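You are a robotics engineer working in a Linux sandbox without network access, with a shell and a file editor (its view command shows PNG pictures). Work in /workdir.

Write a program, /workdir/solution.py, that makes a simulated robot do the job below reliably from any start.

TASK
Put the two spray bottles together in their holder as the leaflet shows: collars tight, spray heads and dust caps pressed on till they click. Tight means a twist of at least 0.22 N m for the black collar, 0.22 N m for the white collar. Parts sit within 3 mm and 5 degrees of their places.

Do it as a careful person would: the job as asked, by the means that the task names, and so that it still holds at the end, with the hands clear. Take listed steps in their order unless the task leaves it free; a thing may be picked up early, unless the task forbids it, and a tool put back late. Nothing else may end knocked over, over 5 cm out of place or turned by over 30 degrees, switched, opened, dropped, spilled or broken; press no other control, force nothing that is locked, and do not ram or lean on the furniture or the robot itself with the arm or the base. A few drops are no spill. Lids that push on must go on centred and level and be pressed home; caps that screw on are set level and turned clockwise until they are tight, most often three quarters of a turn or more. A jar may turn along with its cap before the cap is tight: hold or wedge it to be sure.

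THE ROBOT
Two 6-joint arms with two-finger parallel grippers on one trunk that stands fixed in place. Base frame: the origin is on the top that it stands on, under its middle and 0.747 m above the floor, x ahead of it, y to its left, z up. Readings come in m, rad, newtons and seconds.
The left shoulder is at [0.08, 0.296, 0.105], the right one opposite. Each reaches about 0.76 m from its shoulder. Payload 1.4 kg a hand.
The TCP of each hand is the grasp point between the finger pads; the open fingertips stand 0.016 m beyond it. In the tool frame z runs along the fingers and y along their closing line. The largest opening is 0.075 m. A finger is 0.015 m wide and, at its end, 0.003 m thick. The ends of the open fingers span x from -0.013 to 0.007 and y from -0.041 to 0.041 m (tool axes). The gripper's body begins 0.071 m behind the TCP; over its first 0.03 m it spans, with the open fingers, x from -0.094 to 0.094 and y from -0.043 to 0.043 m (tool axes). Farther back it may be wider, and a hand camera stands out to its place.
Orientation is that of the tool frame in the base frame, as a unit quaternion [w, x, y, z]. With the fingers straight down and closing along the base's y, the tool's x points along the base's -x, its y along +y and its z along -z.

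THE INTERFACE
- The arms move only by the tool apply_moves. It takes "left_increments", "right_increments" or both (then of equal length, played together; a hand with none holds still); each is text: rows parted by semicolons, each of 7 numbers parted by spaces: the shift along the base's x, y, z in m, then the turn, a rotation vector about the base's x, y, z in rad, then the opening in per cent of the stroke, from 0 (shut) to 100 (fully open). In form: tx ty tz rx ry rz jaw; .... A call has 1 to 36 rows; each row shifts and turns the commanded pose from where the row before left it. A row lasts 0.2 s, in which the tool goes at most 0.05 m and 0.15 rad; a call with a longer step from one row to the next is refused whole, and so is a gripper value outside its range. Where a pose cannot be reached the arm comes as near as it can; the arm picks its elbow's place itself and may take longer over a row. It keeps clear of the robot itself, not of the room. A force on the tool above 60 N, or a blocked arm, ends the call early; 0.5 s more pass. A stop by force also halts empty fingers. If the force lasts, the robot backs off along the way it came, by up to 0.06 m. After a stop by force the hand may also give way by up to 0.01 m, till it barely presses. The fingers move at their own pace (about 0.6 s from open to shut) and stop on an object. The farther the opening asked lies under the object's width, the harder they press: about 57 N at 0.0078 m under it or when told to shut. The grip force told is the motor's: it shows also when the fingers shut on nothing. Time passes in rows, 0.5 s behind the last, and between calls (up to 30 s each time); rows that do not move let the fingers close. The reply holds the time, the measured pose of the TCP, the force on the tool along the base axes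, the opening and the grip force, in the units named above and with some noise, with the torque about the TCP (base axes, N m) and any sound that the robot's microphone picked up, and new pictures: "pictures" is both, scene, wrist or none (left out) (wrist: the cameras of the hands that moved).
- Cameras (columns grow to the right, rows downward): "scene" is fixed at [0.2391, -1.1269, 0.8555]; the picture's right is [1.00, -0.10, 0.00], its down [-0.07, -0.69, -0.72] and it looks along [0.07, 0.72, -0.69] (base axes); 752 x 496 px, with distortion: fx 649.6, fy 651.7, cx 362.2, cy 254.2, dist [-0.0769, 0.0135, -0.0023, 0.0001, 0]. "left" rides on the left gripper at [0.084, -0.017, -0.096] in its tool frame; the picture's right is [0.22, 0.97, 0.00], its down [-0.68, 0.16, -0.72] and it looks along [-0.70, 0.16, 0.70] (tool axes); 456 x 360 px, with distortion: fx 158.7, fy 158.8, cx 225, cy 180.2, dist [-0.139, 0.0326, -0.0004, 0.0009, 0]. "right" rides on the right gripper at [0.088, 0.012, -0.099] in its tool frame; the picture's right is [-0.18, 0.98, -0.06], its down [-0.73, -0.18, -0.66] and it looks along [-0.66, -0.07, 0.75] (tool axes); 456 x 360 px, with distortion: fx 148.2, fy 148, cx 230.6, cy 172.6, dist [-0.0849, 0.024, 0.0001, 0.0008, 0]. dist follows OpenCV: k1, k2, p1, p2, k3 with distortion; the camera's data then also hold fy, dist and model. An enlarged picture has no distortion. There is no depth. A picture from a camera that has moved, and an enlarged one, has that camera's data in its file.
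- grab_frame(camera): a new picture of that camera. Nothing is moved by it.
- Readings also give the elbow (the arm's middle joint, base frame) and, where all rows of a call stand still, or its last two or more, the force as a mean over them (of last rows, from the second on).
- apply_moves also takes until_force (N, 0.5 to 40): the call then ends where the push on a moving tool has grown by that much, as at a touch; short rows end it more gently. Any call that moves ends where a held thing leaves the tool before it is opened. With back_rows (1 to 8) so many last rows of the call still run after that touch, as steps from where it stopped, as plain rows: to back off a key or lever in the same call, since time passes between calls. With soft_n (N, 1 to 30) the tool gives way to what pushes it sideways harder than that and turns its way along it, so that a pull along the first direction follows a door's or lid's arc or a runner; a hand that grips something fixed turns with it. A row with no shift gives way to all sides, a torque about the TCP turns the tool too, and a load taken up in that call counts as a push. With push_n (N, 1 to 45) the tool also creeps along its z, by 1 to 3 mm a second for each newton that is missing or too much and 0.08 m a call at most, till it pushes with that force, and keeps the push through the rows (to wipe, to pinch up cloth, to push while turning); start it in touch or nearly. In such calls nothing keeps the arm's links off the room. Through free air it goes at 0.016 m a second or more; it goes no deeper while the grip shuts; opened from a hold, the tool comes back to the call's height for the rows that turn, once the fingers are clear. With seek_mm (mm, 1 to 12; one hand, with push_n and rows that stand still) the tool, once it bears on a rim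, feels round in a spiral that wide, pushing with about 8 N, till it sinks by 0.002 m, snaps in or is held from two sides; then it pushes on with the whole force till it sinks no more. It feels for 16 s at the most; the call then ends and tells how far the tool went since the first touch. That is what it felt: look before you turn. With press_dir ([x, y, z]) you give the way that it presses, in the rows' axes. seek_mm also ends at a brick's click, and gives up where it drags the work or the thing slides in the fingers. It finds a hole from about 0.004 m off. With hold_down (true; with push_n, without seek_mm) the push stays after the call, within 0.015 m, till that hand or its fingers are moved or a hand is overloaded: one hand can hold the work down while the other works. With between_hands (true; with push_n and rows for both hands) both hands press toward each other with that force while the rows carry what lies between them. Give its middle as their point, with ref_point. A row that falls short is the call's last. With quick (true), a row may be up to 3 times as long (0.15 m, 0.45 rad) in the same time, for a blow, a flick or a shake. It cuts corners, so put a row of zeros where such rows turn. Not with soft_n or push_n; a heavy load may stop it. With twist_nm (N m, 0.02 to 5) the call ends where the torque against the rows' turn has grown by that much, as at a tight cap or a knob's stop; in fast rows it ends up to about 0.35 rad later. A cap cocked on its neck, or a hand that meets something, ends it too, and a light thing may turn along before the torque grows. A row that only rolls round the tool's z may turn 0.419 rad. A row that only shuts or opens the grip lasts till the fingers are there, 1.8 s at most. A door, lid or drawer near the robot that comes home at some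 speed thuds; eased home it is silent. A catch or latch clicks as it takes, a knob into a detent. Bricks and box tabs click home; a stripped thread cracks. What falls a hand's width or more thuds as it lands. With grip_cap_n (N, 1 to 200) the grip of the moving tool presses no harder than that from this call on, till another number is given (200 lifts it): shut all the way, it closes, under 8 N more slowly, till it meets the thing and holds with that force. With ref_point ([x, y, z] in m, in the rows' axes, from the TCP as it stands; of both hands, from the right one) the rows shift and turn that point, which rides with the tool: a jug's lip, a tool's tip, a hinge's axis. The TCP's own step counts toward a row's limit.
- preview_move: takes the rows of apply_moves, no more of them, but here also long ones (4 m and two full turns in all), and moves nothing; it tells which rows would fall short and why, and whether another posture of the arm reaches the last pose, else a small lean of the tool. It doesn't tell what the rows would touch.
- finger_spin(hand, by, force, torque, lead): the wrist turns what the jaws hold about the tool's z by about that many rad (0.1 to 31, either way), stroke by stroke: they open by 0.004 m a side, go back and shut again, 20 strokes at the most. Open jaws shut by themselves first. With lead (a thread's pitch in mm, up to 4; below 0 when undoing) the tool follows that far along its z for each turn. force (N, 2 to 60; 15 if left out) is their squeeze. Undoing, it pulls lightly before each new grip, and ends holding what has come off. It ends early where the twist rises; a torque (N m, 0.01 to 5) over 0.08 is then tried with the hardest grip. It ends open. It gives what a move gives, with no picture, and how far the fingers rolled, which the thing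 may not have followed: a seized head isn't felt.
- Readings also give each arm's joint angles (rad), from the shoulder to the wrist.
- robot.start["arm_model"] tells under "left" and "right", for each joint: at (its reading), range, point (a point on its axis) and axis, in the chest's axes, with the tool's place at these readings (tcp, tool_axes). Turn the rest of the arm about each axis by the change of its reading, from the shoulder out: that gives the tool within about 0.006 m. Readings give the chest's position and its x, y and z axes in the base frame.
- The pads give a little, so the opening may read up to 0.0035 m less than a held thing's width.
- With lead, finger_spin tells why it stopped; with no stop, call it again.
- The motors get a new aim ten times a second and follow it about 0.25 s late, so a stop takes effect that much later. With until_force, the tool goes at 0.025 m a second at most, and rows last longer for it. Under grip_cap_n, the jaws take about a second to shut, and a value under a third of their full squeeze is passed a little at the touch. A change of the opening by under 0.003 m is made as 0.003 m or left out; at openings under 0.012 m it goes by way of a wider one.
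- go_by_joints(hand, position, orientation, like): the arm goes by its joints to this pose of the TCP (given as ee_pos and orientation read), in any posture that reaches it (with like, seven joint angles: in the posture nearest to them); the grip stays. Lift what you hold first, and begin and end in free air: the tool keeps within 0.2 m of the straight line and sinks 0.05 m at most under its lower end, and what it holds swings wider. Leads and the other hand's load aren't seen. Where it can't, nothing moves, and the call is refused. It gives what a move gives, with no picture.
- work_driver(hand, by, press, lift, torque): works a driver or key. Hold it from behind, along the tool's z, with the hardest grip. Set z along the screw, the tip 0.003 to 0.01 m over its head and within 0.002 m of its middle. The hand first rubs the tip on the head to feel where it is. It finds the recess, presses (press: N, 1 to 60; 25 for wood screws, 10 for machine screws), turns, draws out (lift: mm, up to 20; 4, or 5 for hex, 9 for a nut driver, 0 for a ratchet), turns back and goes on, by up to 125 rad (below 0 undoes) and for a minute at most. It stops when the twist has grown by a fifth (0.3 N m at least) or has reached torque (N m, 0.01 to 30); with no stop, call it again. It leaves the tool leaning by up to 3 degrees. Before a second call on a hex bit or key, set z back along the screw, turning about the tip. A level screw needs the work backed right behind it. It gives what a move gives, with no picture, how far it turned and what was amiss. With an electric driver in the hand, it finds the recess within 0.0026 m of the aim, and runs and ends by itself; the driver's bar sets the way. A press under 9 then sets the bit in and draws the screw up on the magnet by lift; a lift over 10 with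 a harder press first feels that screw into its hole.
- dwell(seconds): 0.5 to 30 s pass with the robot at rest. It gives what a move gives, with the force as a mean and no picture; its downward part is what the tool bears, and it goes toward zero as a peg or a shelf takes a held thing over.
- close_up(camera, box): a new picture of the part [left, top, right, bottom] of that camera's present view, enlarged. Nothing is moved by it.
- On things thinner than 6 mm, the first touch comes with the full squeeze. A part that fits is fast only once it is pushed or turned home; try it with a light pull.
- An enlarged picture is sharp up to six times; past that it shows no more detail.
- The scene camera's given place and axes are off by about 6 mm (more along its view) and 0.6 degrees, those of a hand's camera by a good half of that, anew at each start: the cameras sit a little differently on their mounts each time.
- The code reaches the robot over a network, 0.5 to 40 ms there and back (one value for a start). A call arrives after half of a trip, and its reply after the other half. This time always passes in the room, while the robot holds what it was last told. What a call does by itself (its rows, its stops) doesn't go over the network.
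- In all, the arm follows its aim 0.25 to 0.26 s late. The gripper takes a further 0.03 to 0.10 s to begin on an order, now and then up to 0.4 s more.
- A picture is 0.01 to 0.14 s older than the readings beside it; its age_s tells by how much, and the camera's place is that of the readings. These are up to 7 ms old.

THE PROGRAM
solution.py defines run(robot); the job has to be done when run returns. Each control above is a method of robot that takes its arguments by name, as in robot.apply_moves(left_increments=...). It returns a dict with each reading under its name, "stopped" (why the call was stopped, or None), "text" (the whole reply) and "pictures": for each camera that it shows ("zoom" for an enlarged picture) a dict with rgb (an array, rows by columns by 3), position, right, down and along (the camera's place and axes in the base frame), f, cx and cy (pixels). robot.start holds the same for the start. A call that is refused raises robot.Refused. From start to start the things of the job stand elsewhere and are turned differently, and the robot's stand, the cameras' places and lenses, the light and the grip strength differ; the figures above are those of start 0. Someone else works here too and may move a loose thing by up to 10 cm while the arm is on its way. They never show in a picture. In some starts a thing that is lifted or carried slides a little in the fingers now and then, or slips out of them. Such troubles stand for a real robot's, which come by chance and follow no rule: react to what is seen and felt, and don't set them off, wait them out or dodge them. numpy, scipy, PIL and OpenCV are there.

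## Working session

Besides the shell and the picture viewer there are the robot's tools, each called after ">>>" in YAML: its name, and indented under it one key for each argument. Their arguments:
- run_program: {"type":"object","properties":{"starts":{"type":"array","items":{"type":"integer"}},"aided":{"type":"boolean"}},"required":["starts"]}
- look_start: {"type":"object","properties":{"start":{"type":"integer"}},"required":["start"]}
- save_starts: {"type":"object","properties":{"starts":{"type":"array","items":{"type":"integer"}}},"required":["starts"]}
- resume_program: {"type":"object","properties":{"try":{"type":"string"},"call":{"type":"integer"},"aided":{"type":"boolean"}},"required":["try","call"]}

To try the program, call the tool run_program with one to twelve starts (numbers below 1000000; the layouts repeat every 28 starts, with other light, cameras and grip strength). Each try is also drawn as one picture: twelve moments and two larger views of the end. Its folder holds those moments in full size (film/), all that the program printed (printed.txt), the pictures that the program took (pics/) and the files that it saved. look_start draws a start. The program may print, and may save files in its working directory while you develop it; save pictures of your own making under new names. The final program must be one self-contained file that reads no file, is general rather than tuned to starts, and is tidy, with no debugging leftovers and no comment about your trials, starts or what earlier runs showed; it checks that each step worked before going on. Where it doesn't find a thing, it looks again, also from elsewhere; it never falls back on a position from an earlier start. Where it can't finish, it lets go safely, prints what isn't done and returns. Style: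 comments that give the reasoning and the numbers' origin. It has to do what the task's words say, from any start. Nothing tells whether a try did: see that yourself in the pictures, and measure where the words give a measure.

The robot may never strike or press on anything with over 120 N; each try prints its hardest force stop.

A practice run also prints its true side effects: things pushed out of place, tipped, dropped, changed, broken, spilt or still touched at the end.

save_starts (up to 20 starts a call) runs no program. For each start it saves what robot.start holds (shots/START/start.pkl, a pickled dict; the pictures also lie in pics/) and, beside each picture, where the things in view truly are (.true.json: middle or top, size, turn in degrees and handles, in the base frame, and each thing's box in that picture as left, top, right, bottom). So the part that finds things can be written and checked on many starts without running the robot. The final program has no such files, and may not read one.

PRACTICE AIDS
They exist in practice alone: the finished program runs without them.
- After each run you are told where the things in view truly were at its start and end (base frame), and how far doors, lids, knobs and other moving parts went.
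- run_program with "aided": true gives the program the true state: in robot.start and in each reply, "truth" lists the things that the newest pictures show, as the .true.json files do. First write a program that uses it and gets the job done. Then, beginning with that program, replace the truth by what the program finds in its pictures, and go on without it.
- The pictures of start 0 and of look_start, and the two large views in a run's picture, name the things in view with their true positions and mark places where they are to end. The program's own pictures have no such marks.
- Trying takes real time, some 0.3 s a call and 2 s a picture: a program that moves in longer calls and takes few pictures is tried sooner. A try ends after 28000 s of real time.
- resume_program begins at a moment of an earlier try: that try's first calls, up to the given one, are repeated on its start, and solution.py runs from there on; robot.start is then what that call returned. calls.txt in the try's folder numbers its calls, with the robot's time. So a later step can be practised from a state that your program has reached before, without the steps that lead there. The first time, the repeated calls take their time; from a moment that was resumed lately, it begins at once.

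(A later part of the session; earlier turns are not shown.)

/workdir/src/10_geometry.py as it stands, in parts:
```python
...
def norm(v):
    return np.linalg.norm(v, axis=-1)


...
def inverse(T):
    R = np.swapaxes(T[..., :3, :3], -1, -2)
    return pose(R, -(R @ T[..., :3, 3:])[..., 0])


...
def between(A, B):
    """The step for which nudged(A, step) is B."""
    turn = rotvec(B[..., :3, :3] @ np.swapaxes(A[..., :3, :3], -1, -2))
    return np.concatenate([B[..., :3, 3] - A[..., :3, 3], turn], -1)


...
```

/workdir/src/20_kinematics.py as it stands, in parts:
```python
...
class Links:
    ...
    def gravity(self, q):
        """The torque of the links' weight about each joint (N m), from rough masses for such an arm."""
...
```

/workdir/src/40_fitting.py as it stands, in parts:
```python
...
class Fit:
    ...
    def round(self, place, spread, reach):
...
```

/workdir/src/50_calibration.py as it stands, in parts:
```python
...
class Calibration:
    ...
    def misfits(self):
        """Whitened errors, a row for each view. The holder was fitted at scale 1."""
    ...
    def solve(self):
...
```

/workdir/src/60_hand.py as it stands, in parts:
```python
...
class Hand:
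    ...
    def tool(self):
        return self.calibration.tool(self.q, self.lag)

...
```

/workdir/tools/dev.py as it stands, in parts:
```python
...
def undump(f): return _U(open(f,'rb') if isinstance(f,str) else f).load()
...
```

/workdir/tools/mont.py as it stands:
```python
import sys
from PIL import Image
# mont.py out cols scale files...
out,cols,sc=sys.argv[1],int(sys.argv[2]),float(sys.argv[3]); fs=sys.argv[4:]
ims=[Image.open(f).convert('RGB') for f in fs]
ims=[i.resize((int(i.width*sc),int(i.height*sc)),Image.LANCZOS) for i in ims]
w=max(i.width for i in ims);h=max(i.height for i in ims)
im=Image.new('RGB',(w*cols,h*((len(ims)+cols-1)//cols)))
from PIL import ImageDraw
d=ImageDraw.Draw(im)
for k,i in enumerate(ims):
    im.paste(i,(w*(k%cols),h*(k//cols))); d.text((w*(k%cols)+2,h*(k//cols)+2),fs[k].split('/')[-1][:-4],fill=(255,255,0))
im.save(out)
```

```bash
cd /workdir && cat src/75_finding.py src/80_survey.py exp/s2.py
```

```text
# ---------------------------------------------------------------------------------------------
# Finding things in a picture.
# ---------------------------------------------------------------------------------------------

CELL = 0.0025    # m to a cell of a top view; a hand camera resolves about this from 0.4 m


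def open_view(picture, blockers=()):
    """Per pixel, 1 where neither the robot nor one of the blockers hides the table's plane."""
    pixels = np.dstack(np.meshgrid(*[np.arange(1, n, 3) for n in picture.size])).astype(float)
    rays = picture.rays(pixels).reshape(-1, 3)
    points = rays * (picture.eye[2, 3] / np.maximum(-rays @ picture.eye[2, :3], 0.1))[:, None]
    seen = picture.sees(points, blockers).reshape(pixels.shape[:2]).astype(np.float32)
    return cv2.resize(seen, tuple(int(n) for n in picture.size))


def looked_up(picture, image, points):
    """The image's values at points in the table frame. Its last channel tells which of them count."""
    local = carry(inverse(picture.eye), points.reshape(-1, 3))
    pixels = picture.project(local)
    values = sample(image, pixels)
    counts = picture.holds(pixels) & (local[:, 2] > 0.4 * norm(local)) & (values[:, -1] > 0.99)
    return values[:, :-1].reshape(points.shape[:-1] + (-1,)), counts.reshape(points.shape[:-1])


def top_view(picture, height, blockers, centre, reach):
    """The picture laid on the level plane at that height: its points, their log colours, and which are seen."""
    span = np.arange(-reach, reach, CELL)
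    points = np.dstack([*np.meshgrid(centre[0] + span, centre[1] + span), np.full((len(span),) * 2, height)])
    return (points, *looked_up(picture, np.dstack([np.log(picture.smooth + 8), open_view(picture, blockers)]), points))


def peaks(response, apart, least):
    """Cells at which the response is the highest within so many metres, the highest first."""
    cells = np.argwhere((response == ndimage.maximum_filter(response, 2 * round(apart / CELL) + 1)) & (response > least))
    return [tuple(cell) for cell in sorted(cells, key=lambda cell: -response[tuple(cell)])]


def wooden_spots(picture, height, blockers, centre, reach):
    """Places that are orange while the table round them is not."""
    points, colours, seen = top_view(picture, height, blockers, centre, reach)
    orange = np.minimum(colours[..., 0] - colours[..., 2], 3 * (colours[..., 1] - colours[..., 2]))
    orange = np.where(seen, np.minimum(orange, 0.7), 0.1).astype(np.float32)
    around = [np.roll(orange, np.round(0.115 / CELL * heading(k * math.pi / 6)[:2]).astype(int), (0, 1)) for k in range(12)]
    response = cv2.GaussianBlur(orange - np.percentile(around, 70, axis=0), (0, 0), 0.025 / CELL)
    return [points[cell] for cell in peaks(response, 0.04, 0.1)[:4]]


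def blobs(picture, blockers, centre, reach):
    """Places that stand out from the grey table round them, with their sizes (m)."""
    points, colours, seen = top_view(picture, 0.01, blockers, centre, reach)
    seen &= norm(points - picture.eye[:3, 3]) < 2 * picture.eye[2, 3]    # flatter than 30 degrees shows too little
    if seen.sum() < 500:
        return []
    near = cv2.blur(np.dstack([colours * seen[..., None], seen]).astype(np.float32), (41, 41))
    filled = np.where(seen[..., None], colours, near[..., :3] / np.maximum(near[..., 3:], 1e-3))
    table = cv2.medianBlur(np.clip((filled - 2) * 70, 0, 255).astype(np.uint8), 45).astype(np.float32) / 70 + 2
    grey = np.ptp(table, axis=2) < 0.33
    unlike = cv2.GaussianBlur(np.minimum(np.abs(filled - table).max(2), 0.6) * seen * grey, (0, 0), 1.2)
    found = []
    for cell in peaks(unlike, 0.012, 0.13)[:60]:
        patches = ndimage.label(unlike > 0.6 * unlike[cell])[0]
        patch = patches == patches[cell]
        size = np.ptp(points[patch], axis=0).max()
        if unlike[patch].max() <= unlike[cell] and 0.007 < size < 0.2:
            found.append((points[patch].mean(0), size))
    return found


def find_leaflet(pictures, random):
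    """The leaflet's pose, its scale, and the evidence for them. It is bright and full of print."""
    maps = []
    for picture in pictures:
        white = picture.smooth.min(2)
        paper = cv2.morphologyEx(white, cv2.MORPH_CLOSE, np.ones((17, 17), np.uint8))
        ink = cv2.blur(np.minimum((paper - white) / (0.25 * paper + 15), 1) * (paper > 0.4 * np.percentile(paper, 97)), (15, 15))
        maps.append(np.dstack([np.log(paper + 10), np.minimum(ink / 0.3, 1), open_view(picture)]))
    # Points on the printed face as (along, up), each from 0 to 1, and points on its rim.
    face = np.array([(u, v) for u in np.linspace(0.07, 0.93, 7) for v in np.linspace(0.12, 0.92, 5)])
    shares = np.linspace(0.08, 0.92, 6)
    rim = np.array([(u, v) for u in shares for v in (0, 1)] + [(u, v) for v in shares for u in (0, 1)])
    inward = ((rim == 0) * 1.0 - (rim == 1)) * [1, 1.4]

    def rate(tries, astride):
        u, v = np.vstack([face, rim + astride * inward, rim - astride * inward]).T
        spots = np.column_stack([(u - 0.5) * Leaflet.WIDTH, v * Leaflet.LEAN, v * Leaflet.HEIGHT])
        points = carry(upright(tries[:, :3] * [1, 1, 0], tries[:, 2]), spots * tries[:, 3, None, None])
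        normal = unit(np.cross(points[:, len(face) - 1] - points[:, 0], points[:, 1] - points[:, 0]))
        total = np.zeros(len(tries))
        for picture, image in zip(pictures, maps):
            values, seen = looked_up(picture, image, points)
            inner, outer = np.split(values[:, len(face):], 2, 1)
            step = (np.tanh((inner[..., 0] - outer[..., 0]) / 0.3) + inner[..., 1] - outer[..., 1]) * seen[:, -len(rim):]
            printed = (2 * values[:, :len(face), 1] - 1) * seen[:, :len(face)]
            facing = (normal * unit(picture.eye[:3, 3] - points.mean(1))).sum(1)
            total += np.clip(4 * facing - 1, 0, 1) * (printed.mean(1) + step.mean(1))
        return total

    tries = random.uniform([-0.2, -0.8, -math.pi, 0.92], [0.9, 0.8, math.pi, 1.08], (8000, 4))
    for astride in np.geomspace(0.12, 0.015, 9):
        rates = rate(tries, astride)
        best = tries[np.argsort(-rates)[:40]]
        tries = np.repeat(best, 20, 0) + random.normal(size=(800, 4)) * astride * [0.25, 0.25, 1.2, 0.4]
        tries[:, 3] = np.clip(tries[:, 3], 0.9, 1.1)
    x, y, yaw, scale = np.median(best[:15], axis=0)
    return upright([x, y, 0], yaw), scale, rate(np.array([[x, y, yaw, scale]]), 0.06)[0]


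# ---------------------------------------------------------------------------------------------
# The survey: the holder, the leaflet, the arms' calibration and the loose parts.
# ---------------------------------------------------------------------------------------------

def around(centre, reach):
    return centre + box_corners(*[(-reach, reach)] * 3)


def surround(shape, place, border):
    """Points round a shape at that place, for framing a close-up."""
    return carry(place, shape.corners + border * unit(shape.corners - shape.middle))


class Survey:
    def __init__(self, robot):
        self.robot, self.room, self.random = robot, Room(), np.random.default_rng(0)
        self.worker, self.helper = (Arm(robot, side, self.room) for side in ("left", "right"))
        self.scene = Picture(robot.start["pictures"]["scene"])
        self.room.widen(self.scene.eye[:3, 3])
        self.shapes = self.usual_shapes = make_shapes(1.0)
        self.holder, self.leaflet = self.add("holder"), self.add("leaflet")

    def add(self, name):
        self.room.things.append(Thing(name, self.shapes.get(name.split()[-1])))
        return self.room.things[-1]

    def scene_look(self, points):
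        picture = close_up(self.robot, "scene", self.scene, carry(inverse(self.scene.eye), points))
        return picture and self.room.locate(picture, picture.told)

    def place_leaflet(self, pictures, least):
        place, scale, evidence = find_leaflet(pictures, self.random)
        trace("leaflet", evidence, place[:2, 3], scale)
        self.leaflet.shape, self.leaflet.pose = Leaflet(scale), place if evidence > least else None

    def view(self, arm, target, near, far):
        """Bring the arm's camera to see the target; False if it cannot get there."""
        q, _ = arm.viewpoints(target, near, far, 0.015)
        return arm.try_travel(sorted(q, key=lambda q: norm(q - arm.joints) + self.random.uniform()))

    def fit_holder(self, picture, guess, turns, reach):
        """The holder, at its usual size, in all six degrees of freedom; None if the picture does not show it."""
        if picture is None:
            return None
        shape, expected = self.usual_shapes["holder"], inverse(picture.eye) @ guess
        blockers = self.room.blockers(picture, [self.holder])
        guesses = [pose(expected[:3, :3] @ about(2, turn), expected[:3, 3] * far) for turn in turns for far in (0.94, 1, 1.06)]
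        fit = best_fit(Fit([(picture, shape, blockers)], lambda x: [nudged(T, x)], [0.03] * 3 + [0.1] * 3, reaches=(14, 10, 7, 4, 2.5))
                       for _, T in likely_places(picture, shape, guesses, blockers, reach, 4))
        trace("holder", fit)
        return fit if fit and fit.score > 0.5 and fit.share > 0.4 else None

    def spot_holder(self, picture, look):
        for spot in wooden_spots(picture, 0.02, [], [0.2, 0], 0.7):
            region = spot + box_corners((-0.1, 0.1), (-0.1, 0.1), (0,))
            fit = self.fit_holder(look(region), upright(spot * [1, 1, 0]), np.arange(18) * math.pi / 18, 0.04)
            if fit:
                T = picture.eye @ fit.poses[0]
                return upright(T[:3, 3] * [1, 1, 0], math.atan2(T[1, 0], T[0, 0]))
        return None

    def find_holder(self):
        """With the scene camera if it can see the holder, else from above with the hand cameras."""
        room = self.room
        self.place_leaflet([room.locate(self.scene, self.scene.told)], 1.2)
        for arm in room.arms:
            arm.rise(room.unseen + 0.04)
        self.scene = room.locate(Picture(self.robot.grab_frame(camera="scene")["pictures"]["scene"]), self.scene.told)
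        self.place_leaflet([self.scene], 1.2)
        self.holder.pose = self.spot_holder(self.scene, self.scene_look)
        targets = [carry(self.leaflet.pose, [0, -0.22, 0])] * 2 if self.leaflet.pose is not None else []
        targets += [arm.links.foot + [ahead, aside, 0] for ahead, aside in ((0.25, 0), (0.2, 0.15), (0.2, -0.15)) for arm in room.arms]
        for target in targets:
            arm = min(room.arms, key=lambda arm: norm(arm.links.foot - target))
            if self.holder.pose is None and self.view(arm, target, 0.4, 0.65):
                self.holder.pose = self.spot_holder(arm.glance(), arm.look)
        if self.holder.pose is None:
            raise Trouble("the holder is nowhere to be seen")
        self.worker, self.helper = sorted(room.arms, key=lambda arm: norm(arm.links.foot - self.holder.middle))
        room.widen(self.holder.middle, 0.3)    # the kit and the leaflet lie round the holder

    def sight_holder(self, arm, views, near, far):
        """Measure the arm against the holder from postures as unlike each other as may be."""
        calibration, tried = arm.calibration, [view[0] for view in arm.calibration.hand_views]
        for _ in range(2 * views + 2):
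            count = len(calibration.hand_views)
            if count >= views:
                return
            q, eyes = arm.viewpoints(self.holder.middle, near, far, 0.02 if self.room.unseen else 0.03)
            blockers = [moved_hull(h, thing.pose) for thing in self.room.placed([self.holder]) for h in thing.shape.hulls]
            q = q[~hidden(eyes[:, :3, 3], self.holder.middle, blockers)]
            novelty = norm((q[:, None] - tried) * [1.5, 1.5, 1.5, 1, 1, 0.5]).min(1) if tried else 0
            if not arm.try_travel(q[np.argsort(0.3 * norm(q - arm.joints) - novelty)]):
                continue
            tried.append(arm.q)
            reach = 0.07 if count == 0 else 0.04 if count < 3 else 0.02
            picture = arm.look(surround(self.holder.shape, self.holder.pose, 0.7 * reach))
            fit = self.fit_holder(picture, self.holder.pose, (-1.5 * reach, 0, 1.5 * reach), reach)
            if fit:
                calibration.hand_views.append((arm.q, arm.lag, fit.poses[0], Calibration.weight(fit, 0.2 * MM, 0.001)))
                calibration.solve()
                self.holder_pictures.append((picture, fit.poses[0]))
                if arm is self.worker:
                    self.holder.pose = calibration.holder
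        if len(calibration.hand_views) < 0.6 * views:
            raise Trouble(f"the {arm.side} camera does not get to see the holder")

    def sight_fingers(self, arm):
        """Measure where the camera sits against the fingers, at three openings."""
        views = []
        for opening in (0.02, 0.045, STROKE):
            arm.grip(opening)
            span = opening / 2 + 0.012
            picture = arm.look(carry(arm.tool, box_corners((-0.012, 0.015), (-span, span), (-0.02, 0.02))))
            picture.masks = []
            views.append((picture, Fingers(arm.opening), []))
        fit = best_fit(Fit(views, lambda x: [nudged(T, x)] * 3, [0.006] * 3 + [0.01] * 3, reaches=(14, 10, 6, 4, 2.5))
                       for _, T in likely_places(*views[0][:2], [inverse(arm.calibration.mount)], [], 0.012, 2))
        trace("fingers", fit, between(inverse(arm.calibration.mount), fit.poses[0]) * 1e3)
        if fit.score > 0.5:
            arm.calibration.finger_views.append((fit.poses[0], Calibration.weight(fit, 0.1 * MM, 0.004)))
            arm.calibration.solve()

    def calibrate_worker(self):
        """First from above the leaflet's height; once the leaflet is measured, also from lower down."""
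        arm, room, pictures = self.worker, self.room, [self.scene]
        arm.calibration, self.holder_pictures = Calibration(arm.links, arm.calibration.told_mount, self.holder.pose), []
        self.sight_holder(arm, 3, 0.35, 0.6)
        sides = [carry(self.holder.pose, [x, y, 0.1]) for x, y in ((0, 0.3), (0, -0.3), (0.3, 0), (-0.3, 0))]
        for side in sides * 2:
            if self.view(arm, side if self.leaflet.pose is None else self.leaflet.middle - UP * 0.06, 0.4, 0.65):
                pictures.append(arm.glance())
                self.place_leaflet(pictures, 2.2)
                if self.leaflet.pose is not None and len(pictures) > 2:
                    break
        if self.leaflet.pose is None:
            raise Trouble("the leaflet is nowhere to be seen")
        room.widen(carry(self.leaflet.pose, self.leaflet.shape.corners))
        ring = self.holder.middle + 0.45 * heading(np.arange(24) * math.pi / 12)
        room.widen(ring[carry(inverse(self.leaflet.pose), ring)[:, 1] < 0])    # the work place, before the leaflet
        room.unseen = 0.12    # the pumps in their rack
        for views in (4, 7, 10):
            self.sight_fingers(arm)
            self.sight_holder(arm, views, 0.18, 0.38)
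        self.shapes = make_shapes(arm.calibration.scale)
        self.holder.shape = self.shapes["holder"]


@guarded
def run(robot):
    S=Survey(robot);S.find_holder();S.calibrate_worker();a=S.worker;room=S.room
    trace('cal',{k:(v*1e3).round(1).tolist() for k,v in a.calibration.value.items()},norm(a.calibration.misfits()),S.holder.pose[:2,3])
    checkpoint(S,'cal')
    g=np.arange(-.6,.61,.025);cells=np.array([[x,y,.01] for x in g for y in g])+S.holder.pose[:3,3]
    cells=cells[(norm(cells-a.links.foot)<.72)&(carry(inverse(S.leaflet.pose),cells)[:,1]<.2)&(room.gaps(cells,room.arms)>.005)]
    w=np.exp(-(norm(cells-S.holder.middle)/.4)**2);data=[]
    for i in range(5):
        q,eyes=(np.concatenate(c) for c in zip(*[[v[:12] for v in a.viewpoints(c,.28,.45)] for c in S.random.choice(cells,6,p=w/w.sum())]));p=a.framed(a.whole);sc=[]
        for e in eyes:
            p.eye=e;p.balls=p.balls[:0];L=carry(inverse(e),cells);sc.append(p.sees(L,room.blockers(p))&(norm(L)<min(.55,1.8*e[2,3])))
        a.try_travel(q[np.argsort(-(np.array(sc)@w))]);p=a.glance();bl=room.blockers(p,(),.004);L=carry(inverse(p.eye),cells)
        w[p.sees(L,bl)&(norm(L)<min(.55,1.8*p.eye[2,3]))]*=.2
        B=blobs(p,bl,S.holder.middle,.65);W=wooden_spots(p,.05,bl,S.holder.middle,.5);trace('scan',len(B),w.sum())
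        data.append((p,[(s,z,a.look(around(s,.02+.35*z))) for s,z in B[:24]],[(s,a.look(around(s,.065))) for s in W[:2]]))
    dump((S,data,_D.truth),'d.pkl')
```

```bash
cd /workdir && cat tools/dev.py tools/build.py tools/lib.py tools/mock.py tools/viz.py tools/p.sh; cat exp/phys.py
```

```text
# ---- development harness (not in the final program)
import pickle, time, os
np.set_printoptions(precision=2,suppress=True,linewidth=220)
class _D: n=0; calls=0; truth={}; t0=time.time(); last=None; clock=0; save=True; log=[]
def _slim(self):
    d=dict(self.__dict__); d['fields']={}; d.pop('smooth',None); return d
def _fat(self,d):
    self.__dict__.update(d); self.smooth=cv2.GaussianBlur(self.rgb.astype(np.float32),(0,0),0.8)
Picture.__getstate__=_slim; Picture.__setstate__=_fat
def _fmt(a):
    return '%.3f'%a if isinstance(a,(float,np.floating)) else str(a)
def trace(label,*args):
    out=[]
    for a in args:
        if isinstance(a,Fit):
            _D.n+=1; out.append('[f%d s%.2f sh%.2f su%.1f]'%(_D.n,a.score,a.share,a.surprise))
            if not _D.save: continue
            ims={};n=0
            for o,T in zip(a.outlines,a.poses):
                im=ims.setdefault(id(o.picture),(255*(o.picture.rgb/255.)**.7).astype(np.uint8))
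                sup=getattr(a,'support',np.zeros(99999))[n:n+len(o.points)]; n+=len(o.points)
                for (u,v),s in zip(o.pixels(T),sup): cv2.circle(im,(int(u*16),int(v*16)),10,(0,255,0) if s>.25 else (255,0,0),-1,cv2.LINE_AA,4)
            for k,im in enumerate(list(ims.values())[::-1][:2]): cv2.imwrite('f%03d%s_%s.jpg'%(_D.n,'ab'[k],label.replace(' ','_')),im[...,::-1],[1,92])
        else: out.append(_fmt(a))
    print('#%d'%_D.calls,label,*out)
class Spy:
    def __init__(self,robot):
        self._r=robot; self.start=robot.start; self.Refused=robot.Refused; self._t(robot.start)
    def _t(self,r):
        for t in r.get('truth') or []: _D.truth[t['name']]=t
    def __getattr__(self,n):
        if n.startswith('_'): raise AttributeError(n)
        def f(**k):
            _D.calls+=1; r=getattr(self._r,n)(**k); self._t(r); _D.last=r if 'right_torque' in r else _D.last; _D.log.append((_D.calls,n,k,{a:b for a,b in r.items() if a not in('pictures','truth')}))
            if n not in('close_up','grab_frame'):
                odd=[l for l in r['text'].split('\n') if not l.startswith(('clock','left_','right_','chest','left joints','right joints','head pan'))]
                if odd and n!='preview_move': print('#%d'%_D.calls,'   >>',n,' | '.join(odd)[:400])
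            return r
        return f
    def __reduce__(self): return (int,())
def tru(name):
    t=_D.truth.get(name)
    return t and 'TRUE %s z%s yaw %d tilt %d'%(t['centre'],t['foot_top_z'],t['yaw'],t['tilt'])
class _P(pickle.Pickler):
    def persistent_id(self,o):
        if isinstance(o,type) and globals().get(o.__name__) is o and o.__module__==Picture.__module__: return o.__name__
class _U(pickle.Unpickler):
    def persistent_load(self,n): return globals()[n]
def dump(o,name):
    with open(name,'wb') as f: _P(f).dump(o)
def undump(f): return _U(open(f,'rb') if isinstance(f,str) else f).load()
def checkpoint(job,label):
    dump(job,'ck_%s.pkl'%label); print('CHECKPOINT',label,_D.calls,'real %.0f'%(time.time()-_D.t0))
def restore(robot):
    import base64,io,zlib
    job=undump(io.BytesIO(zlib.decompress(base64.b64decode(_CK)))); job.robot=job.worker.robot=job.helper.robot=robot; _D.calls=_CALL
    return job
def guarded(f):
    def run(robot):
        import traceback
        try: f(Spy(robot))
        except Exception: print('CRASH',traceback.format_exc())
        print('real %.0f cpu %.0f'%(time.time()-_D.t0,time.process_time()));print(' '*2600)
    return run
import sys,glob,base64,zlib,re
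# build.py [extra.py] [run label]
s=''.join(open(f).read() for f in sorted(glob.glob('/workdir/src/[0-9]*.py')))+open('/workdir/tools/dev.py').read()
if len(sys.argv)>3:
    run,label=sys.argv[2:4]
    call=int(re.search(r'CHECKPOINT %s (\d+)'%label,open(f'/workdir/runs/{run}/printed.txt').read()).group(1))
    s+='_CK=%r\n_CALL=%d\n'%(base64.b64encode(zlib.compress(open(f'/workdir/runs/{run}/ck_{label}.pkl','rb').read())),call);print('call',call)
else: s+='_CK=None\n'
s+=open(sys.argv[1]).read()
open('/workdir/solution.py','w').write(s);compile(s,'solution.py','exec')
import glob,sys,pickle,time,json
sys.path.insert(0,'/workdir/tools')
for _f in sorted(glob.glob('/workdir/src/[0-9]*.py')): exec(compile(open(_f).read(),_f,'exec'))
exec(open('/workdir/tools/dev.py').read()); _D.save=False
from viz import mont,lift,overlay
np.set_printoptions(precision=3,suppress=True,linewidth=200)
def truth_of(n):
    T={}
    for f in glob.glob(f'/workdir/shots/{n}/pics/*.true.json'):
        for t in json.load(open(f))['things']: T[t['name']]=t
    return T
def start_of(n): return pickle.load(open(f'/workdir/shots/{n}/start.pkl','rb'))
SHOTS=list(range(32))+[56,57,84,85]
# kinematic mock robot (no physics, pictures = flat grey); for planning tests only
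class Mock:
    Refused=ValueError
    def __init__(s,n):
        s.start=start_of(n);s.L={k:Links(s.start['arm_model'][k]) for k in('left','right')}
        s.T={k:L.tool(L.from_readings(s.start['arm_model'][k]['at'])) for k,L in s.L.items()};s.w={k:.075 for k in s.L};s.t=0;s.calls=0
        s.M={k:inverse(s.T[k])@Picture(s.start['pictures'][k]).told for k in s.L}
    def reply(s):
        r={'stopped':None,'text':''}
        for k,L in s.L.items():
            q=(L.joints(s.T[k])-L.zero)*L.sign;assert np.isfinite(q).all()
            r.update({k+'_ee_pos':s.T[k][:3,3],k+'_orientation':Rotation.from_matrix(s.T[k][:3,:3]).as_quat()[[3,0,1,2]],k+'_joint angles':np.insert(q,2,0),k+'_width':s.w[k],k+'_wrist_force':[0,0,0],k+'_torque':[0,0,0],k+'_gripper_force':0})
        return r
    def apply_moves(s,**o):
        for k in s.L:
            for row in o.get(k+'_increments','').split(';') if k+'_increments' in o else ():
                v=np.array(row.split(),float);assert norm(v[:3])<=.05 and norm(v[3:6])<=.15;s.T[k]=nudged(s.T[k],v);s.w[k]=v[6]*.00075;s.t+=.2
        s.t+=.5;s.calls+=1;return s.reply()
    def grab_frame(s,camera):
        d=dict(s.start['pictures'][camera])
        if camera!='scene':
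            C=s.T[camera]@s.M[camera];d.update(position=C[:3,3],right=C[:3,0],down=C[:3,1],along=C[:3,2])
        return {'pictures':{camera:d}}
    def close_up(s,camera,box): return {'pictures':{'zoom':s.grab_frame(camera)['pictures'][camera]}}
import numpy as np, cv2
def mont(ims,cols,out='/tmp/m.png',size=None,labels=None):
    if size: ims=[cv2.resize(i,(size,int(i.shape[0]*size/i.shape[1])),interpolation=cv2.INTER_AREA) for i in ims]
    h=max(i.shape[0] for i in ims);w=max(i.shape[1] for i in ims)
    M=np.zeros((h*((len(ims)+cols-1)//cols),w*cols,3),np.uint8)
    for k,i in enumerate(ims):
        if i.ndim==2: i=np.dstack([i]*3)
        y,x=h*(k//cols),w*(k%cols); M[y:y+i.shape[0],x:x+i.shape[1]]=i
        cv2.putText(M,str(labels[k] if labels else k),(x+2,y+12),0,.42,(255,255,0),1)
    cv2.imwrite(out,M[...,::-1])
def lift(i,g=.6): return (255*(i/255.)**g).astype(np.uint8)
def overlay(fit,k=0,up=1,g=.8):
    o=fit.outlines[k]; im=lift(o.picture.rgb,g).copy()
    if up!=1: im=cv2.resize(im,None,fx=up,fy=up,interpolation=cv2.INTER_CUBIC)
    n=0
    for oo,T in zip(fit.outlines,fit.poses):
        sup=getattr(fit,'support',np.zeros(9999))[n:n+len(oo.points)]; n+=len(oo.points)
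        if oo.picture is not o.picture: continue
        for (u,v),s in zip(oo.pixels(T),sup):
            cv2.circle(im,(int(((u+.5)*up-.5)*16),int(((v+.5)*up-.5)*16)),12,(0,255,0) if s>.25 else (255,0,0),-1,cv2.LINE_AA,4)
    return im
#!/bin/bash
# p.sh [run] : compact printed.txt of (latest) run
d=${1:-$(ls /workdir/runs | tail -1)}; grep -v -e settle -e "^.$" /workdir/runs/$d/printed.txt | sed 's/  */ /g;s/\[ /[/g' | cut -c1-${W:-330}
FLOOR={'bottle':.042,'pump':.003,'collar':.002,'head':.002,'cap':.012}
def grasp(kind,psi,phi):
    psi,phi=np.broadcast_arrays(psi,phi)
    R=about(2,psi)@about(1,-phi)@FINGERS_DOWN
    if kind=='cap':
        pad=np.array([0,0,.009]); return pose(R,UP*.021-R@pad)
    pad=np.stack([.0005+.004*np.sin(phi),0*phi,.014+0*phi],-1)
    p=-(R@pad[...,None])[...,0]
    low=np.minimum((R@[.007,0,.016])[...,2],(R@[-.006,0,.016])[...,2])
    p[...,2]=FLOOR[kind]-low
    return pose(R,p)
LIFT={'bottle':.04,'pump':.092,'collar':.045,'head':.025,'cap':.045}
OPEN={'bottle':.065,'pump':.03,'collar':.045,'head':.032,'cap':.042}
def plan(job,part,seat,target):
    k=part.kind;pl=job.planner
    psi,phi=np.meshgrid(np.arange(0,360,10)*DEG,np.arange(-90,91,5)*DEG)
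    def rate(W,ign,psi,lift):
        T=W@grasp(k,psi,phi);cost=np.zeros(psi.shape)
        for h in(0,lift):
            q=job.calibration.joints(shifted(T,UP*h));sl=pl.slack(q);ok=(sl>.04)&np.isfinite(cost)
            g=np.full(psi.shape,-1.);bg=pl.ball_gaps(q[ok],OPEN[k],ignore=ign);n=len(FINGER_BALLS)
            bg[:,[0,1,2,3,n,n+1,n+2,n+3]]+=.015;g[ok]=bg.min(-1)
            cost+=np.where(ok&(g>.005),np.maximum(0,.2-sl)*3+np.maximum(0,.02-g)*30+.1*np.abs(q[...,5])+.3*(q[...,4]-math.pi/2)**2,np.inf)
        return cost
    pp=psi
    if k=='cap':
        y=part.pose[:3,:3].T@np.cross(UP,part.pose[:3,2]);pp=math.atan2(y[1],y[0])+math.pi/2+math.pi*(psi>=math.pi)
    a=rate(part.pose,[part],pp,LIFT[k]);b=rate(seat,[part]+target,psi,LIFT[k])
    tot=a.min(1)+b.min(1)+np.abs(phi[:,0]);i=tot.argmin()
    trace('plan',part.name,phi[np.isfinite(tot),0]/DEG,'->',phi[i,0]/DEG,tot[i])
    return pp[i,a[i].argmin()],psi[i,b[i].argmin()],phi[i,0]
def settle(job,T,tol=.0005,n=4):
    h=job.hand
    for i in range(n):
        d=between(h.tool,T)
        if norm(d[:3])<tol: break
        h.play([d*[.8,.8,.8,.5,.5,.5],np.zeros(6)])
    trace('settle',i,between(h.tool,T)*1e3)
def region(t,W=None,grow=.008):
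    c=t.shape.corners; return carry(t.pose if W is None else W,np.vstack([c+grow*unit(c-t.shape.middle)]))
def refit(job,t,reach=.012,zs=.002):
    pts=region(t,grow=reach)
    if t.kind=='pump': pts=pts[pts[:,2]>t.pose[2,3]-.01]
    pic=job.hand.look(pts);C=inverse(pic.eye);bl=job.blockers(pic,t);best=None
    for T in likely_places(pic,t.shape,C@t.pose,bl,reach):
        W=pic.eye@T
        sp=[.02,.02,zs,.003,.003,.2 if t.kind=='cap' else 1e-4]
        m=carry(W,t.shape.middle);ray=m-pic.eye[:3,3];x0=between(t.pose,W);x0[:3]-=ray*x0[2]/ray[2]*(abs(unit(ray)[2])>.3)
        f=Fit([(pic,t.shape,bl)],lambda x:[C@nudged(t.pose,x)],sp,x0,reaches=(10,7,4,2.5))
        if best is None or f.score>best.score: best=f
    t.pose=nudged(t.pose,best.x);_D.pics.append((t.name,'see',pic,best.poses[0],bl));trace('see '+t.name,best,best.x*1e3,t.pose[:3,3]*1e3)
def inhand(job,t,sp=(.002,.002,.002,.03,.1,.03)):
    h=job.hand;pic=h.look(region(t,h.tool@t.grip));C=inverse(job.calibration.mount)
    P=pose(np.eye(3),[0,0,.01]);Q=inverse(P)@t.grip
    bl=job.blockers(pic,t)
    f=max([Fit([(pic,t.shape,bl)],lambda x:[C@nudged(P,x)@Q],sp,[0,0,0,0,a,0],reaches=(14,10,7,4,2.5)) for a in (-.08,0,.08)],key=lambda f:f.score)
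    _D.pics.append((t.name,'hand',pic,f.poses[0],bl))
    t.grip=nudged(P,f.x)@Q;W=h.tool@t.grip
    trace('inhand '+t.name,f,f.x*1e3,'axis',W[:3,2]/DEG,'mid',carry(inverse(job.calibration.stand)@W,t.shape.middle)*1e3,tru(t.name),'w',h.opening*1e3)
def pick(job,t,seat,target,force):
    h=job.hand;k=t.kind;p1,p2,phi=plan(job,t,seat,target);G=grasp(k,p1,phi)
    h.asked_opening=OPEN[k]
    def back(d):
        T=t.pose@G; return shifted(T,unit(UP-T[:3,2])*d)
    job.planner.travel(job.calibration.joints(back(.06 if k=='bottle' else .035)))
    refit(job,t,.015,.004)
    h.line(back(.014));refit(job,t,.006)
    h.line(t.pose@G,.04);settle(job,t.pose@G,.0008)
    t.grip=inverse(h.tool)@t.pose
    r=h.grip(0,grip_cap_n=force);trace('gripped',h.opening*1e3,r[h.side+'_gripper_force'],h.force)
    t.pose=None;inhand(job,t)
    h.line(shifted(h.tool,UP*LIFT[k]),.06);inhand(job,t)
    t.seat=seat@upright([0,0,0],p2-p1)
def hover(job,t,d):
    h=job.hand;b=t.shape.balls();b[:,:3]=carry(t.grip,b[:,:3])
    T=shifted(t.seat,UP*d)@inverse(t.grip)
    job.planner.travel(job.calibration.joints(T),b,.15);inhand(job,t)
    over(job,t,d)
def over(job,t,d,tol=.0004):
    T=shifted(t.seat,UP*d)@inverse(t.grip);job.hand.line(T,.04);settle(job,T,tol,6)
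def where(job,t,label=''):
    h=job.hand;W=h.tool@t.grip;trace('at '+label,(W[:3,3]-t.seat[:3,3])*1e3,'axis',W[:2,2]/DEG,'F',h.force,'w',h.opening*1e3,'aim',between(h.read,h.aim)*1e3)
def down(job,t,d,n,**o):
    for i in range(n):
        r=job.hand.glide(np.r_[0,0,-d,0,0,0],.02,**o);where(job,t)
        if r['stopped'] or job.hand.force[2]>3: break
def shot(job,label,c=None,s=.03):
    c=job.hand.tool[:3,3] if c is None else c
    p=close_up(job.robot,'scene',job.scene,carry(inverse(job.calibration.scene),c+box_corners(*[(-s,s)]*3)))
    _D.pics.append((label,'scene',p,inverse(job.calibration.scene)@job.hand.tool,[]));_D.n+=1;cv2.imwrite('f%03ds_%s.jpg'%(_D.n,label),(255*(p.rgb/255.)**.7).astype(np.uint8)[:,62:-62,::-1][::1,::1])
def release(job,t,up=.04):
    h=job.hand;t.pose=h.tool@t.grip;h.glide(between(h.aim,h.read));h.grip(h.opening+.012);h.line(shifted(h.tool,UP*up))
def setup(robot):
    T=_D.truth
    side='left' if T['amber glass bottle']['centre'][1]>0 else 'right'
    job=Job(robot,side);zt=T['amber glass bottle']['foot_top_z'][0]
    job.scene=Picture(robot.start['pictures']['scene'])
    H={0.29:(.367,-.357,-37),0.302:(.26,-.302,-48)}[T['amber glass bottle']['centre'][0]]
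    job.holder=job.add('holder','holder',upright([H[0],H[1],0],H[2]*DEG));job.calibration.first_holder=job.holder.pose
    job.P={}
    for n,t in T.items():
        k=n.split()[-1];c=np.array(t['centre'])-UP*zt;S=job.shapes.get(k)
        W=upright([c[0],c[1],t['foot_top_z'][1]-zt-.023 if k=='pump' else 0],t['yaw']*DEG if k in('rack','leaflet') else 0)
        if k=='cap': W=pose(about(2,t['yaw']*DEG)@about(1,math.pi/2),c)@upright(-S.middle)
        job.P[n]=job.add(n,k,W)
        if k=='leaflet': job.P[n].shape=Blocks(1,[(t['size'][0]*1e3,t['size'][1]*1e3,0,t['size'][2]*1e3,0)],[],10)
    job.calibrate()
    trace('cal',{k:(v*1e3).round(1).tolist() for k,v in job.calibration.value.items()},norm(job.calibration.misfits()))
    return job
_D.pics=[]
def status(job,label=''):
    h=job.hand;r=_D.last;trace(label,'tcp',h.tool[:3,3]*1e3,'z',h.tool[:2,2]/DEG,'q6 %.2f'%h.q[5],'F',h.force,'T',r.get(h.side+'_torque'),'w',h.opening*1e3,'aim',between(h.read,h.aim)*1e3)
def vertical(job,p,q6=0.):
    psi=np.arange(0,360,2)*DEG;T=pose(about(2,psi)@FINGERS_DOWN,p);q=job.calibration.joints(T)
    return T[np.nanargmin(np.abs(q[:,5]-q6))]
def truths(job,*names):
    job.hand.look(job.hand.tool[:3,3]+box_corners((-.05,.05),(-.05,.05),(-.12,.02)));trace('   ',*[tru(n) for n in names])
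KP=np.array([80,80,80,10,10,10.])
def loaded(job,T,F,M=(0,0,0),at=None):
    L=job.hand.links;q=job.calibration.joints(T)
    J=between(L.tool(q)[None],L.tool(q+1e-5*np.eye(6)))/1e-5
    M=np.array(M,float)+(0 if at is None else np.cross(at-T[:3,3],F))
    return q+J@np.r_[F,M]/KP
def fol(job,qs,z=2,**o):
    h=job.hand;return h.play(h.steps_through(np.array(qs))+[np.zeros(6)]*z,**o)
def yaws(job,a,b):
    job.hand.look(job.hand.tool[:3,3]+box_corners((-.05,.05),(-.05,.05),(-.12,.02)));A,B=_D.truth[a],_D.truth[b]
    return 'rel %d bottle %d tilt %d z %s'%((A['yaw']-B['yaw'])%360,B['yaw'],B['tilt'],A['foot_top_z'])
def brief(job,label=''):
    h=job.hand;r=_D.last;return '%s tcp %s z %s q6 %.2f F %s T %.2f'%(label,(h.tool[:3,3]*1e3).round(1),(h.tool[:2,2]/DEG).round(1),h.q[5],h.force.round(1),r[h.side+'_torque'][2])
```

View /workdir/start0/pics/000_scene.png

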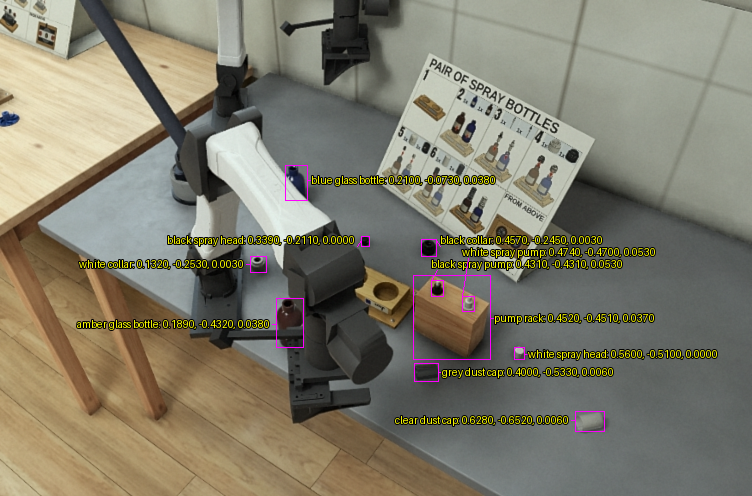

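```bash
cd /workdir && ls runs | tail -12 && tools/p.sh 022_start57 && ls runs/022_start57
```

```text
019_start137
020_start126
020_start136
021_start136
022_start118
022_start119
022_start126
022_start16
022_start30
022_start5
022_start56
022_start57
#0 leaflet 1.391 [0.35 0.23] 0.906
#3 leaflet 1.752 [0.36 0.22] 0.923
#4 holder [f1 s0.32 sh0.27 su0.6]
#5 holder [f2 s0.64 sh0.80 su0.4]
#7 holder [f3 s0.88 sh0.74 su1.3]
#9 holder [f4 s0.64 sh1.00 su0.8]
#11 holder [f5 s0.81 sh0.98 su1.0]
#13 leaflet 2.797 [0.36 0.22] 0.924
#15 leaflet 3.885 [0.36 0.22] 0.931
#21 fingers [f6 s0.58 sh0.80 su1.4] [-0.25 -5.59 2.31 -7.99 7.7 7.1 ]
#23 holder [f7 s0.73 sh0.86 su0.4]
#29 fingers [f8 s0.58 sh0.75 su1.0] [0.06 -0.05 0.14 -8.07 2.18 6.27]
#31 holder [f9 s0.80 sh0.81 su0.4]
#33 holder [f10 s0.80 sh0.38 su0.4]
#35 holder [f11 s0.83 sh0.91 su0.3]
#37 holder [f12 s0.79 sh0.88 su0.5]
#43 fingers [f13 s0.53 sh0.74 su1.0] [-0.04 0.02 0.11 -6.16 3.53 6.86]
#45 holder [f14 s0.84 sh0.89 su0.3]
#47 holder [f15 s0.88 sh0.87 su0.2]
#49 holder [f16 s0.86 sh1.00 su0.4]
#49 cal {'offset': [0.6, 1.2, -13.3, -18.9, 102.4, 29.6], 'flex': [0.0, 1.0, 2.2, 3.2, -0.6, 0.0], 'play': [2.1, 2.9], 'stand': [-0.6, 2.9, 0.7, 10.8, -17.2], 'mount': [-0.6, 0.9, 1.5, -2.0, 4.2, 0.2], 'holder': [9.9, -58.5, -45.5], 'scale': [1022.0]} [3.01 2.65 2.98 4.03 7.8 2.96 3.97 5.58 2.55 12.6 5.26 5.76 1.51] [0.17 0.23]
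CHECKPOINT cal 49 real 51
#52 scan 18 415.879
#72 scan 15 259.200
#91 scan 5 182.477
#100 scan 60 145.489
#128 scan 21 106.405
real 105 cpu 19
 
calls.txt
ck_cal.pkl
d.pkl
f001a_holder.jpg
f002a_holder.jpg
f003a_holder.jpg
f004a_holder.jpg
f005a_holder.jpg
f006a_fingers.jpg
f006b_fingers.jpg
f007a_holder.jpg
f008a_fingers.jpg
f008b_fingers.jpg
f009a_holder.jpg
f010a_holder.jpg
f011a_holder.jpg
f012a_holder.jpg
f013a_fingers.jpg
f013b_fingers.jpg
f014a_holder.jpg
f015a_holder.jpg
f016a_holder.jpg
film
film.png
pics
printed.txt
solution.py
```

```bash
cd /workdir && cat > /tmp/c1.py <<'E'
exec(open('/workdir/tools/lib.py').read())
np.set_printoptions(precision=1)
for n in (56,57,30,16,126,118,5,119):
    S=undump(f'runs/022_start{n}/ck_cal.pkl');c=S.worker.calibration
    print(n,S.worker.side,{k:(v*1e3).round(1).tolist() for k,v in c.value.items()})
    print('   misfit',norm(c.misfits()))
    if n in(57,):
      for q,lag,seen,w in c.hand_views:
        e=inverse(c.tool(q,lag)@c.mount)@c.holder;e[:3,3]/=c.scale
        print('    q',q,'lag',lag,'g',c.links.gravity(q)[3:5].round(2).tolist(),'d',between(seen,e)*1e3)
E
python /tmp/c1.py
```

```text
56 right {'offset': [0.3, 7.3, 7.2, 46.8, 17.1, 7.1], 'flex': [-0.0, 0.8, 0.7, 2.1, 8.3, 0.0], 'play': [2.2, 1.3], 'stand': [0.8, 0.6, 4.8, 5.8, -18.2], 'mount': [-0.2, -1.7, -5.2, -1.0, -4.0, -1.3], 'holder': [-14.8, -11.1, -11.5], 'scale': [1003.3]}
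   misfit [3.  2.7 3.3 1.6 1.4 1.4 1.8 0.8 1.3 3.  1.3 1.6 3.5]
57 left {'offset': [0.6, 1.2, -13.3, -18.9, 102.4, 29.6], 'flex': [0.0, 1.0, 2.2, 3.2, -0.6, 0.0], 'play': [2.1, 2.9], 'stand': [-0.6, 2.9, 0.7, 10.8, -17.2], 'mount': [-0.6, 0.9, 1.5, -2.0, 4.2, 0.2], 'holder': [9.9, -58.5, -45.5], 'scale': [1022.0]}
   misfit [ 3.   2.6  3.   4.   7.8  3.   4.   5.6  2.6 12.6  5.3  5.8  1.5]
    q [ 0.4 -0.6  1.5  1.4  1.8 -1.3] lag -1.0 g [1.35, -0.1] d [ 0.5 -0.6  1.5 -1.1 -2.8 -1. ]
    q [-1.6 -0.2  1.3  1.1  0.9 -1.8] lag 1.0 g [1.38, 0.22] d [ -7.2  -4.3  -6.8  23.2  17.3 -19.6]
    q [-0.5 -0.2  1.2  1.4  1.4 -1.9] lag -1.0 g [1.35, 0.06] d [-0.2  0.3 -0.4  3.9  6.  -8.5]
    q [-1.1 -0.6  2.1  1.4  2.1 -0.5] lag 1.0 g [0.61, -0.29] d [ 0.3  0.4 -0.2  1.2 -0.5  8.1]
    q [-0.3  0.1  1.8  1.3  2.4 -0.8] lag -1.0 g [0.12, -0.47] d [-0.1 -0.6  0.8  5.  -4.9  4.2]
    q [-1.  -0.1  1.5  1.4  1.   1.3] lag 1.0 g [0.62, 0.36] d [ 0.4  0.7 -0.2 -4.   5.5 -2.8]
    q [ 0.8 -0.4  1.9  1.3  1.9  1.5] lag -1.0 g [0.7, -0.2] d [-0.7 -2.8 -0.3  2.8 -0.   1.8]
    q [-0.4 -0.6  2.2  1.1  1.8  1.8] lag 1.0 g [1.0, -0.11] d [-0.7 -0.   1.6 -2.   3.3 -3.3]
    q [-1.9 -0.6  2.2  1.4  0.6  1.1] lag 1.0 g [0.39, 0.53] d [ 0.5 -0.7 -1.2  7.1  4.2 -2. ]
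    q [-1.2 -0.5  2.1  1.2  1.   1.4] lag -1.0 g [0.81, 0.33] d [ 0.2  0.1  0.1 -0.1  1.5 -2.2]
30 right {'offset': [0.2, 7.8, -1.7, 23.0, 1.3, 44.4], 'flex': [0.0, 0.9, 0.6, 5.2, 6.4, 0.0], 'play': [2.5, 1.8], 'stand': [0.5, 0.9, 2.0, 3.8, -18.0], 'mount': [-2.8, 1.6, -4.2, 5.7, 0.4, -10.5], 'holder': [-8.6, -16.7, -0.1], 'scale': [984.6]}
   misfit [3.7 3.4 4.2 1.8 1.6 0.8 1.9 1.4 0.6 0.7 2.2 1.2 3.2]
16 right {'offset': [-0.1, 8.9, -17.0, 56.8, -13.6, 33.8], 'flex': [0.0, 0.3, 3.0, 4.9, 3.3, 0.0], 'play': [2.0, 2.0], 'stand': [1.9, -0.5, 0.6, -6.5, -17.4], 'mount': [-1.7, 0.9, -0.6, -1.2, -2.1, -11.7], 'holder': [-34.3, 9.1, -3.3], 'scale': [971.1]}
   misfit [3.5 3.5 3.2 2.6 2.5 1.7 1.7 2.2 1.9 1.8 2.1 2.  3.7]
126 right {'offset': [-0.3, 4.0, -3.0, -5.8, -16.1, 23.3], 'flex': [-0.0, 0.7, 1.7, 3.7, 7.3, -0.0], 'play': [2.4, 2.2], 'stand': [0.1, -0.6, 0.8, -0.1, -20.0], 'mount': [-1.9, -1.7, -0.6, -5.7, -2.3, -1.5], 'holder': [-1.4, 10.1, -7.0], 'scale': [1027.0]}
   misfit [2.7 2.4 2.  2.1 1.1 1.4 1.4 0.8 1.4 0.9 1.3 0.6 0.7]
118 left {'offset': [0.3, -6.1, -3.6, 44.7, 22.5, -47.5], 'flex': [-0.0, 0.7, 0.6, 3.5, 9.3, -0.0], 'play': [1.9, 1.1], 'stand': [0.7, 0.3, -3.9, -1.2, -12.3], 'mount': [0.0, 3.0, 5.3, -7.6, 5.2, 3.4], 'holder': [-12.7, -5.9, -8.1], 'scale': [1010.2]}
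   misfit [3.2 3.  3.5 2.1 1.6 1.2 1.3 1.8 1.2 1.9 1.4 2.3 1.5]
5 right {'offset': [0.0, -0.7, -8.8, 42.0, 18.3, -2.9], 'flex': [-0.0, 0.4, 1.4, 4.5, 8.4, -0.0], 'play': [2.6, 1.3], 'stand': [0.8, -0.4, -0.5, -6.0, -10.5], 'mount': [-6.7, -2.8, 1.9, -3.9, 1.5, 3.4], 'holder': [-14.9, 7.1, -15.8], 'scale': [967.9]}
   misfit [1.5 1.4 2.4 1.6 1.8 1.6 1.1 2.4 1.5 1.6 1.5 1.3 1.4]
119 left {'offset': [0.1, 4.4, -2.8, 33.0, 19.5, 41.9], 'flex': [0.0, 0.7, 1.1, 4.6, 9.6, 0.0], 'play': [1.9, 2.1], 'stand': [0.5, 0.4, 3.8, 4.5, -17.1], 'mount': [-1.0, 4.1, -1.3, -2.0, 2.8, 3.7], 'holder': [-9.6, -6.3, -7.7], 'scale': [1026.5]}
   misfit [1.  0.9 2.8 1.6 3.1 1.  1.1 4.9 0.6 1.6 2.7 2.4 3.9]
```

```bash
cd /workdir && python tools/mont.py /tmp/m.png 4 0.9 runs/022_start57/f00[3457]a* runs/022_start57/f009a* runs/022_start57/f01[12456]a* runs/022_start57/f013* && cat > /tmp/c1.py <<'E'
exec(open('/workdir/tools/lib.py').read())
np.set_printoptions(precision=1)
S=undump(f'runs/022_start57/ck_cal.pkl');c=S.worker.calibration
V=list(c.hand_views)
c.spread[:6]*=2;c.x[:6]/=2
for drop in [(),(1,),(6,),(1,6)]:
    c.hand_views=[v for i,v in enumerate(V) if i not in drop];c.solve();c.solve()
    print(drop,{k:(v*1e3).round(1).tolist() for k,v in c.value.items()})
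    c.hand_views=V
    print('   misfit',norm(c.misfits()))
E
python /tmp/c1.py
```

```text
() {'offset': [2.5, 1.2, -13.9, -18.6, 102.5, 29.8], 'flex': [-0.0, 1.0, 2.3, 3.1, -0.6, -0.0], 'play': [2.1, 2.9], 'stand': [-0.6, 2.9, 0.7, 10.9, -17.2], 'mount': [-0.6, 0.9, 1.5, -2.0, 4.3, 0.1], 'holder': [10.1, -58.3, -43.7], 'scale': [1022.0]}
   misfit [ 3.   2.6  3.   4.   7.8  3.   4.   5.6  2.6 12.6  5.2  5.7  1.5]
(1,) {'offset': [2.5, 1.1, -10.3, -19.2, 102.3, 32.2], 'flex': [-0.0, 0.8, 1.8, 2.8, -0.0, 0.0], 'play': [2.2, 3.3], 'stand': [-0.6, 2.9, 0.6, 10.1, -18.7], 'mount': [-0.6, 0.9, 1.5, -1.4, 4.3, -1.5], 'holder': [9.9, -57.9, -44.5], 'scale': [1022.1]}
   misfit [ 2.9  2.5  2.9  3.6  9.7  4.3  4.3  4.8  2.5 12.   5.3  4.8  1.3]
(6,) {'offset': [2.3, 11.3, -11.7, -21.1, 103.8, 28.9], 'flex': [-0.0, 0.8, 1.6, 3.4, -5.4, 0.0], 'play': [2.2, 3.5], 'stand': [-0.6, 2.9, 1.2, 6.9, -22.8], 'mount': [-0.5, 0.9, 1.6, -1.8, 2.9, -0.2], 'holder': [9.7, -58.6, -43.7], 'scale': [1024.0]}
   misfit [ 3.1  2.6  3.   2.3  8.   3.   3.6  4.4  2.5 21.6  5.   3.8  1.6]
(1, 6) {'offset': [2.4, 12.0, -6.1, -25.5, 103.9, 32.1], 'flex': [0.0, 0.7, 1.7, 4.4, -3.3, 0.0], 'play': [2.6, 3.4], 'stand': [-0.5, 2.9, 1.9, 4.6, -26.1], 'mount': [-0.5, 0.8, 1.7, -1.5, 2.2, -1.9], 'holder': [9.3, -58.0, -45.3], 'scale': [1024.1]}
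   misfit [ 3.1  2.7  3.1  2.8 10.9  2.5  4.2  3.7  2.2 22.7  4.2  3.   1.9]
```

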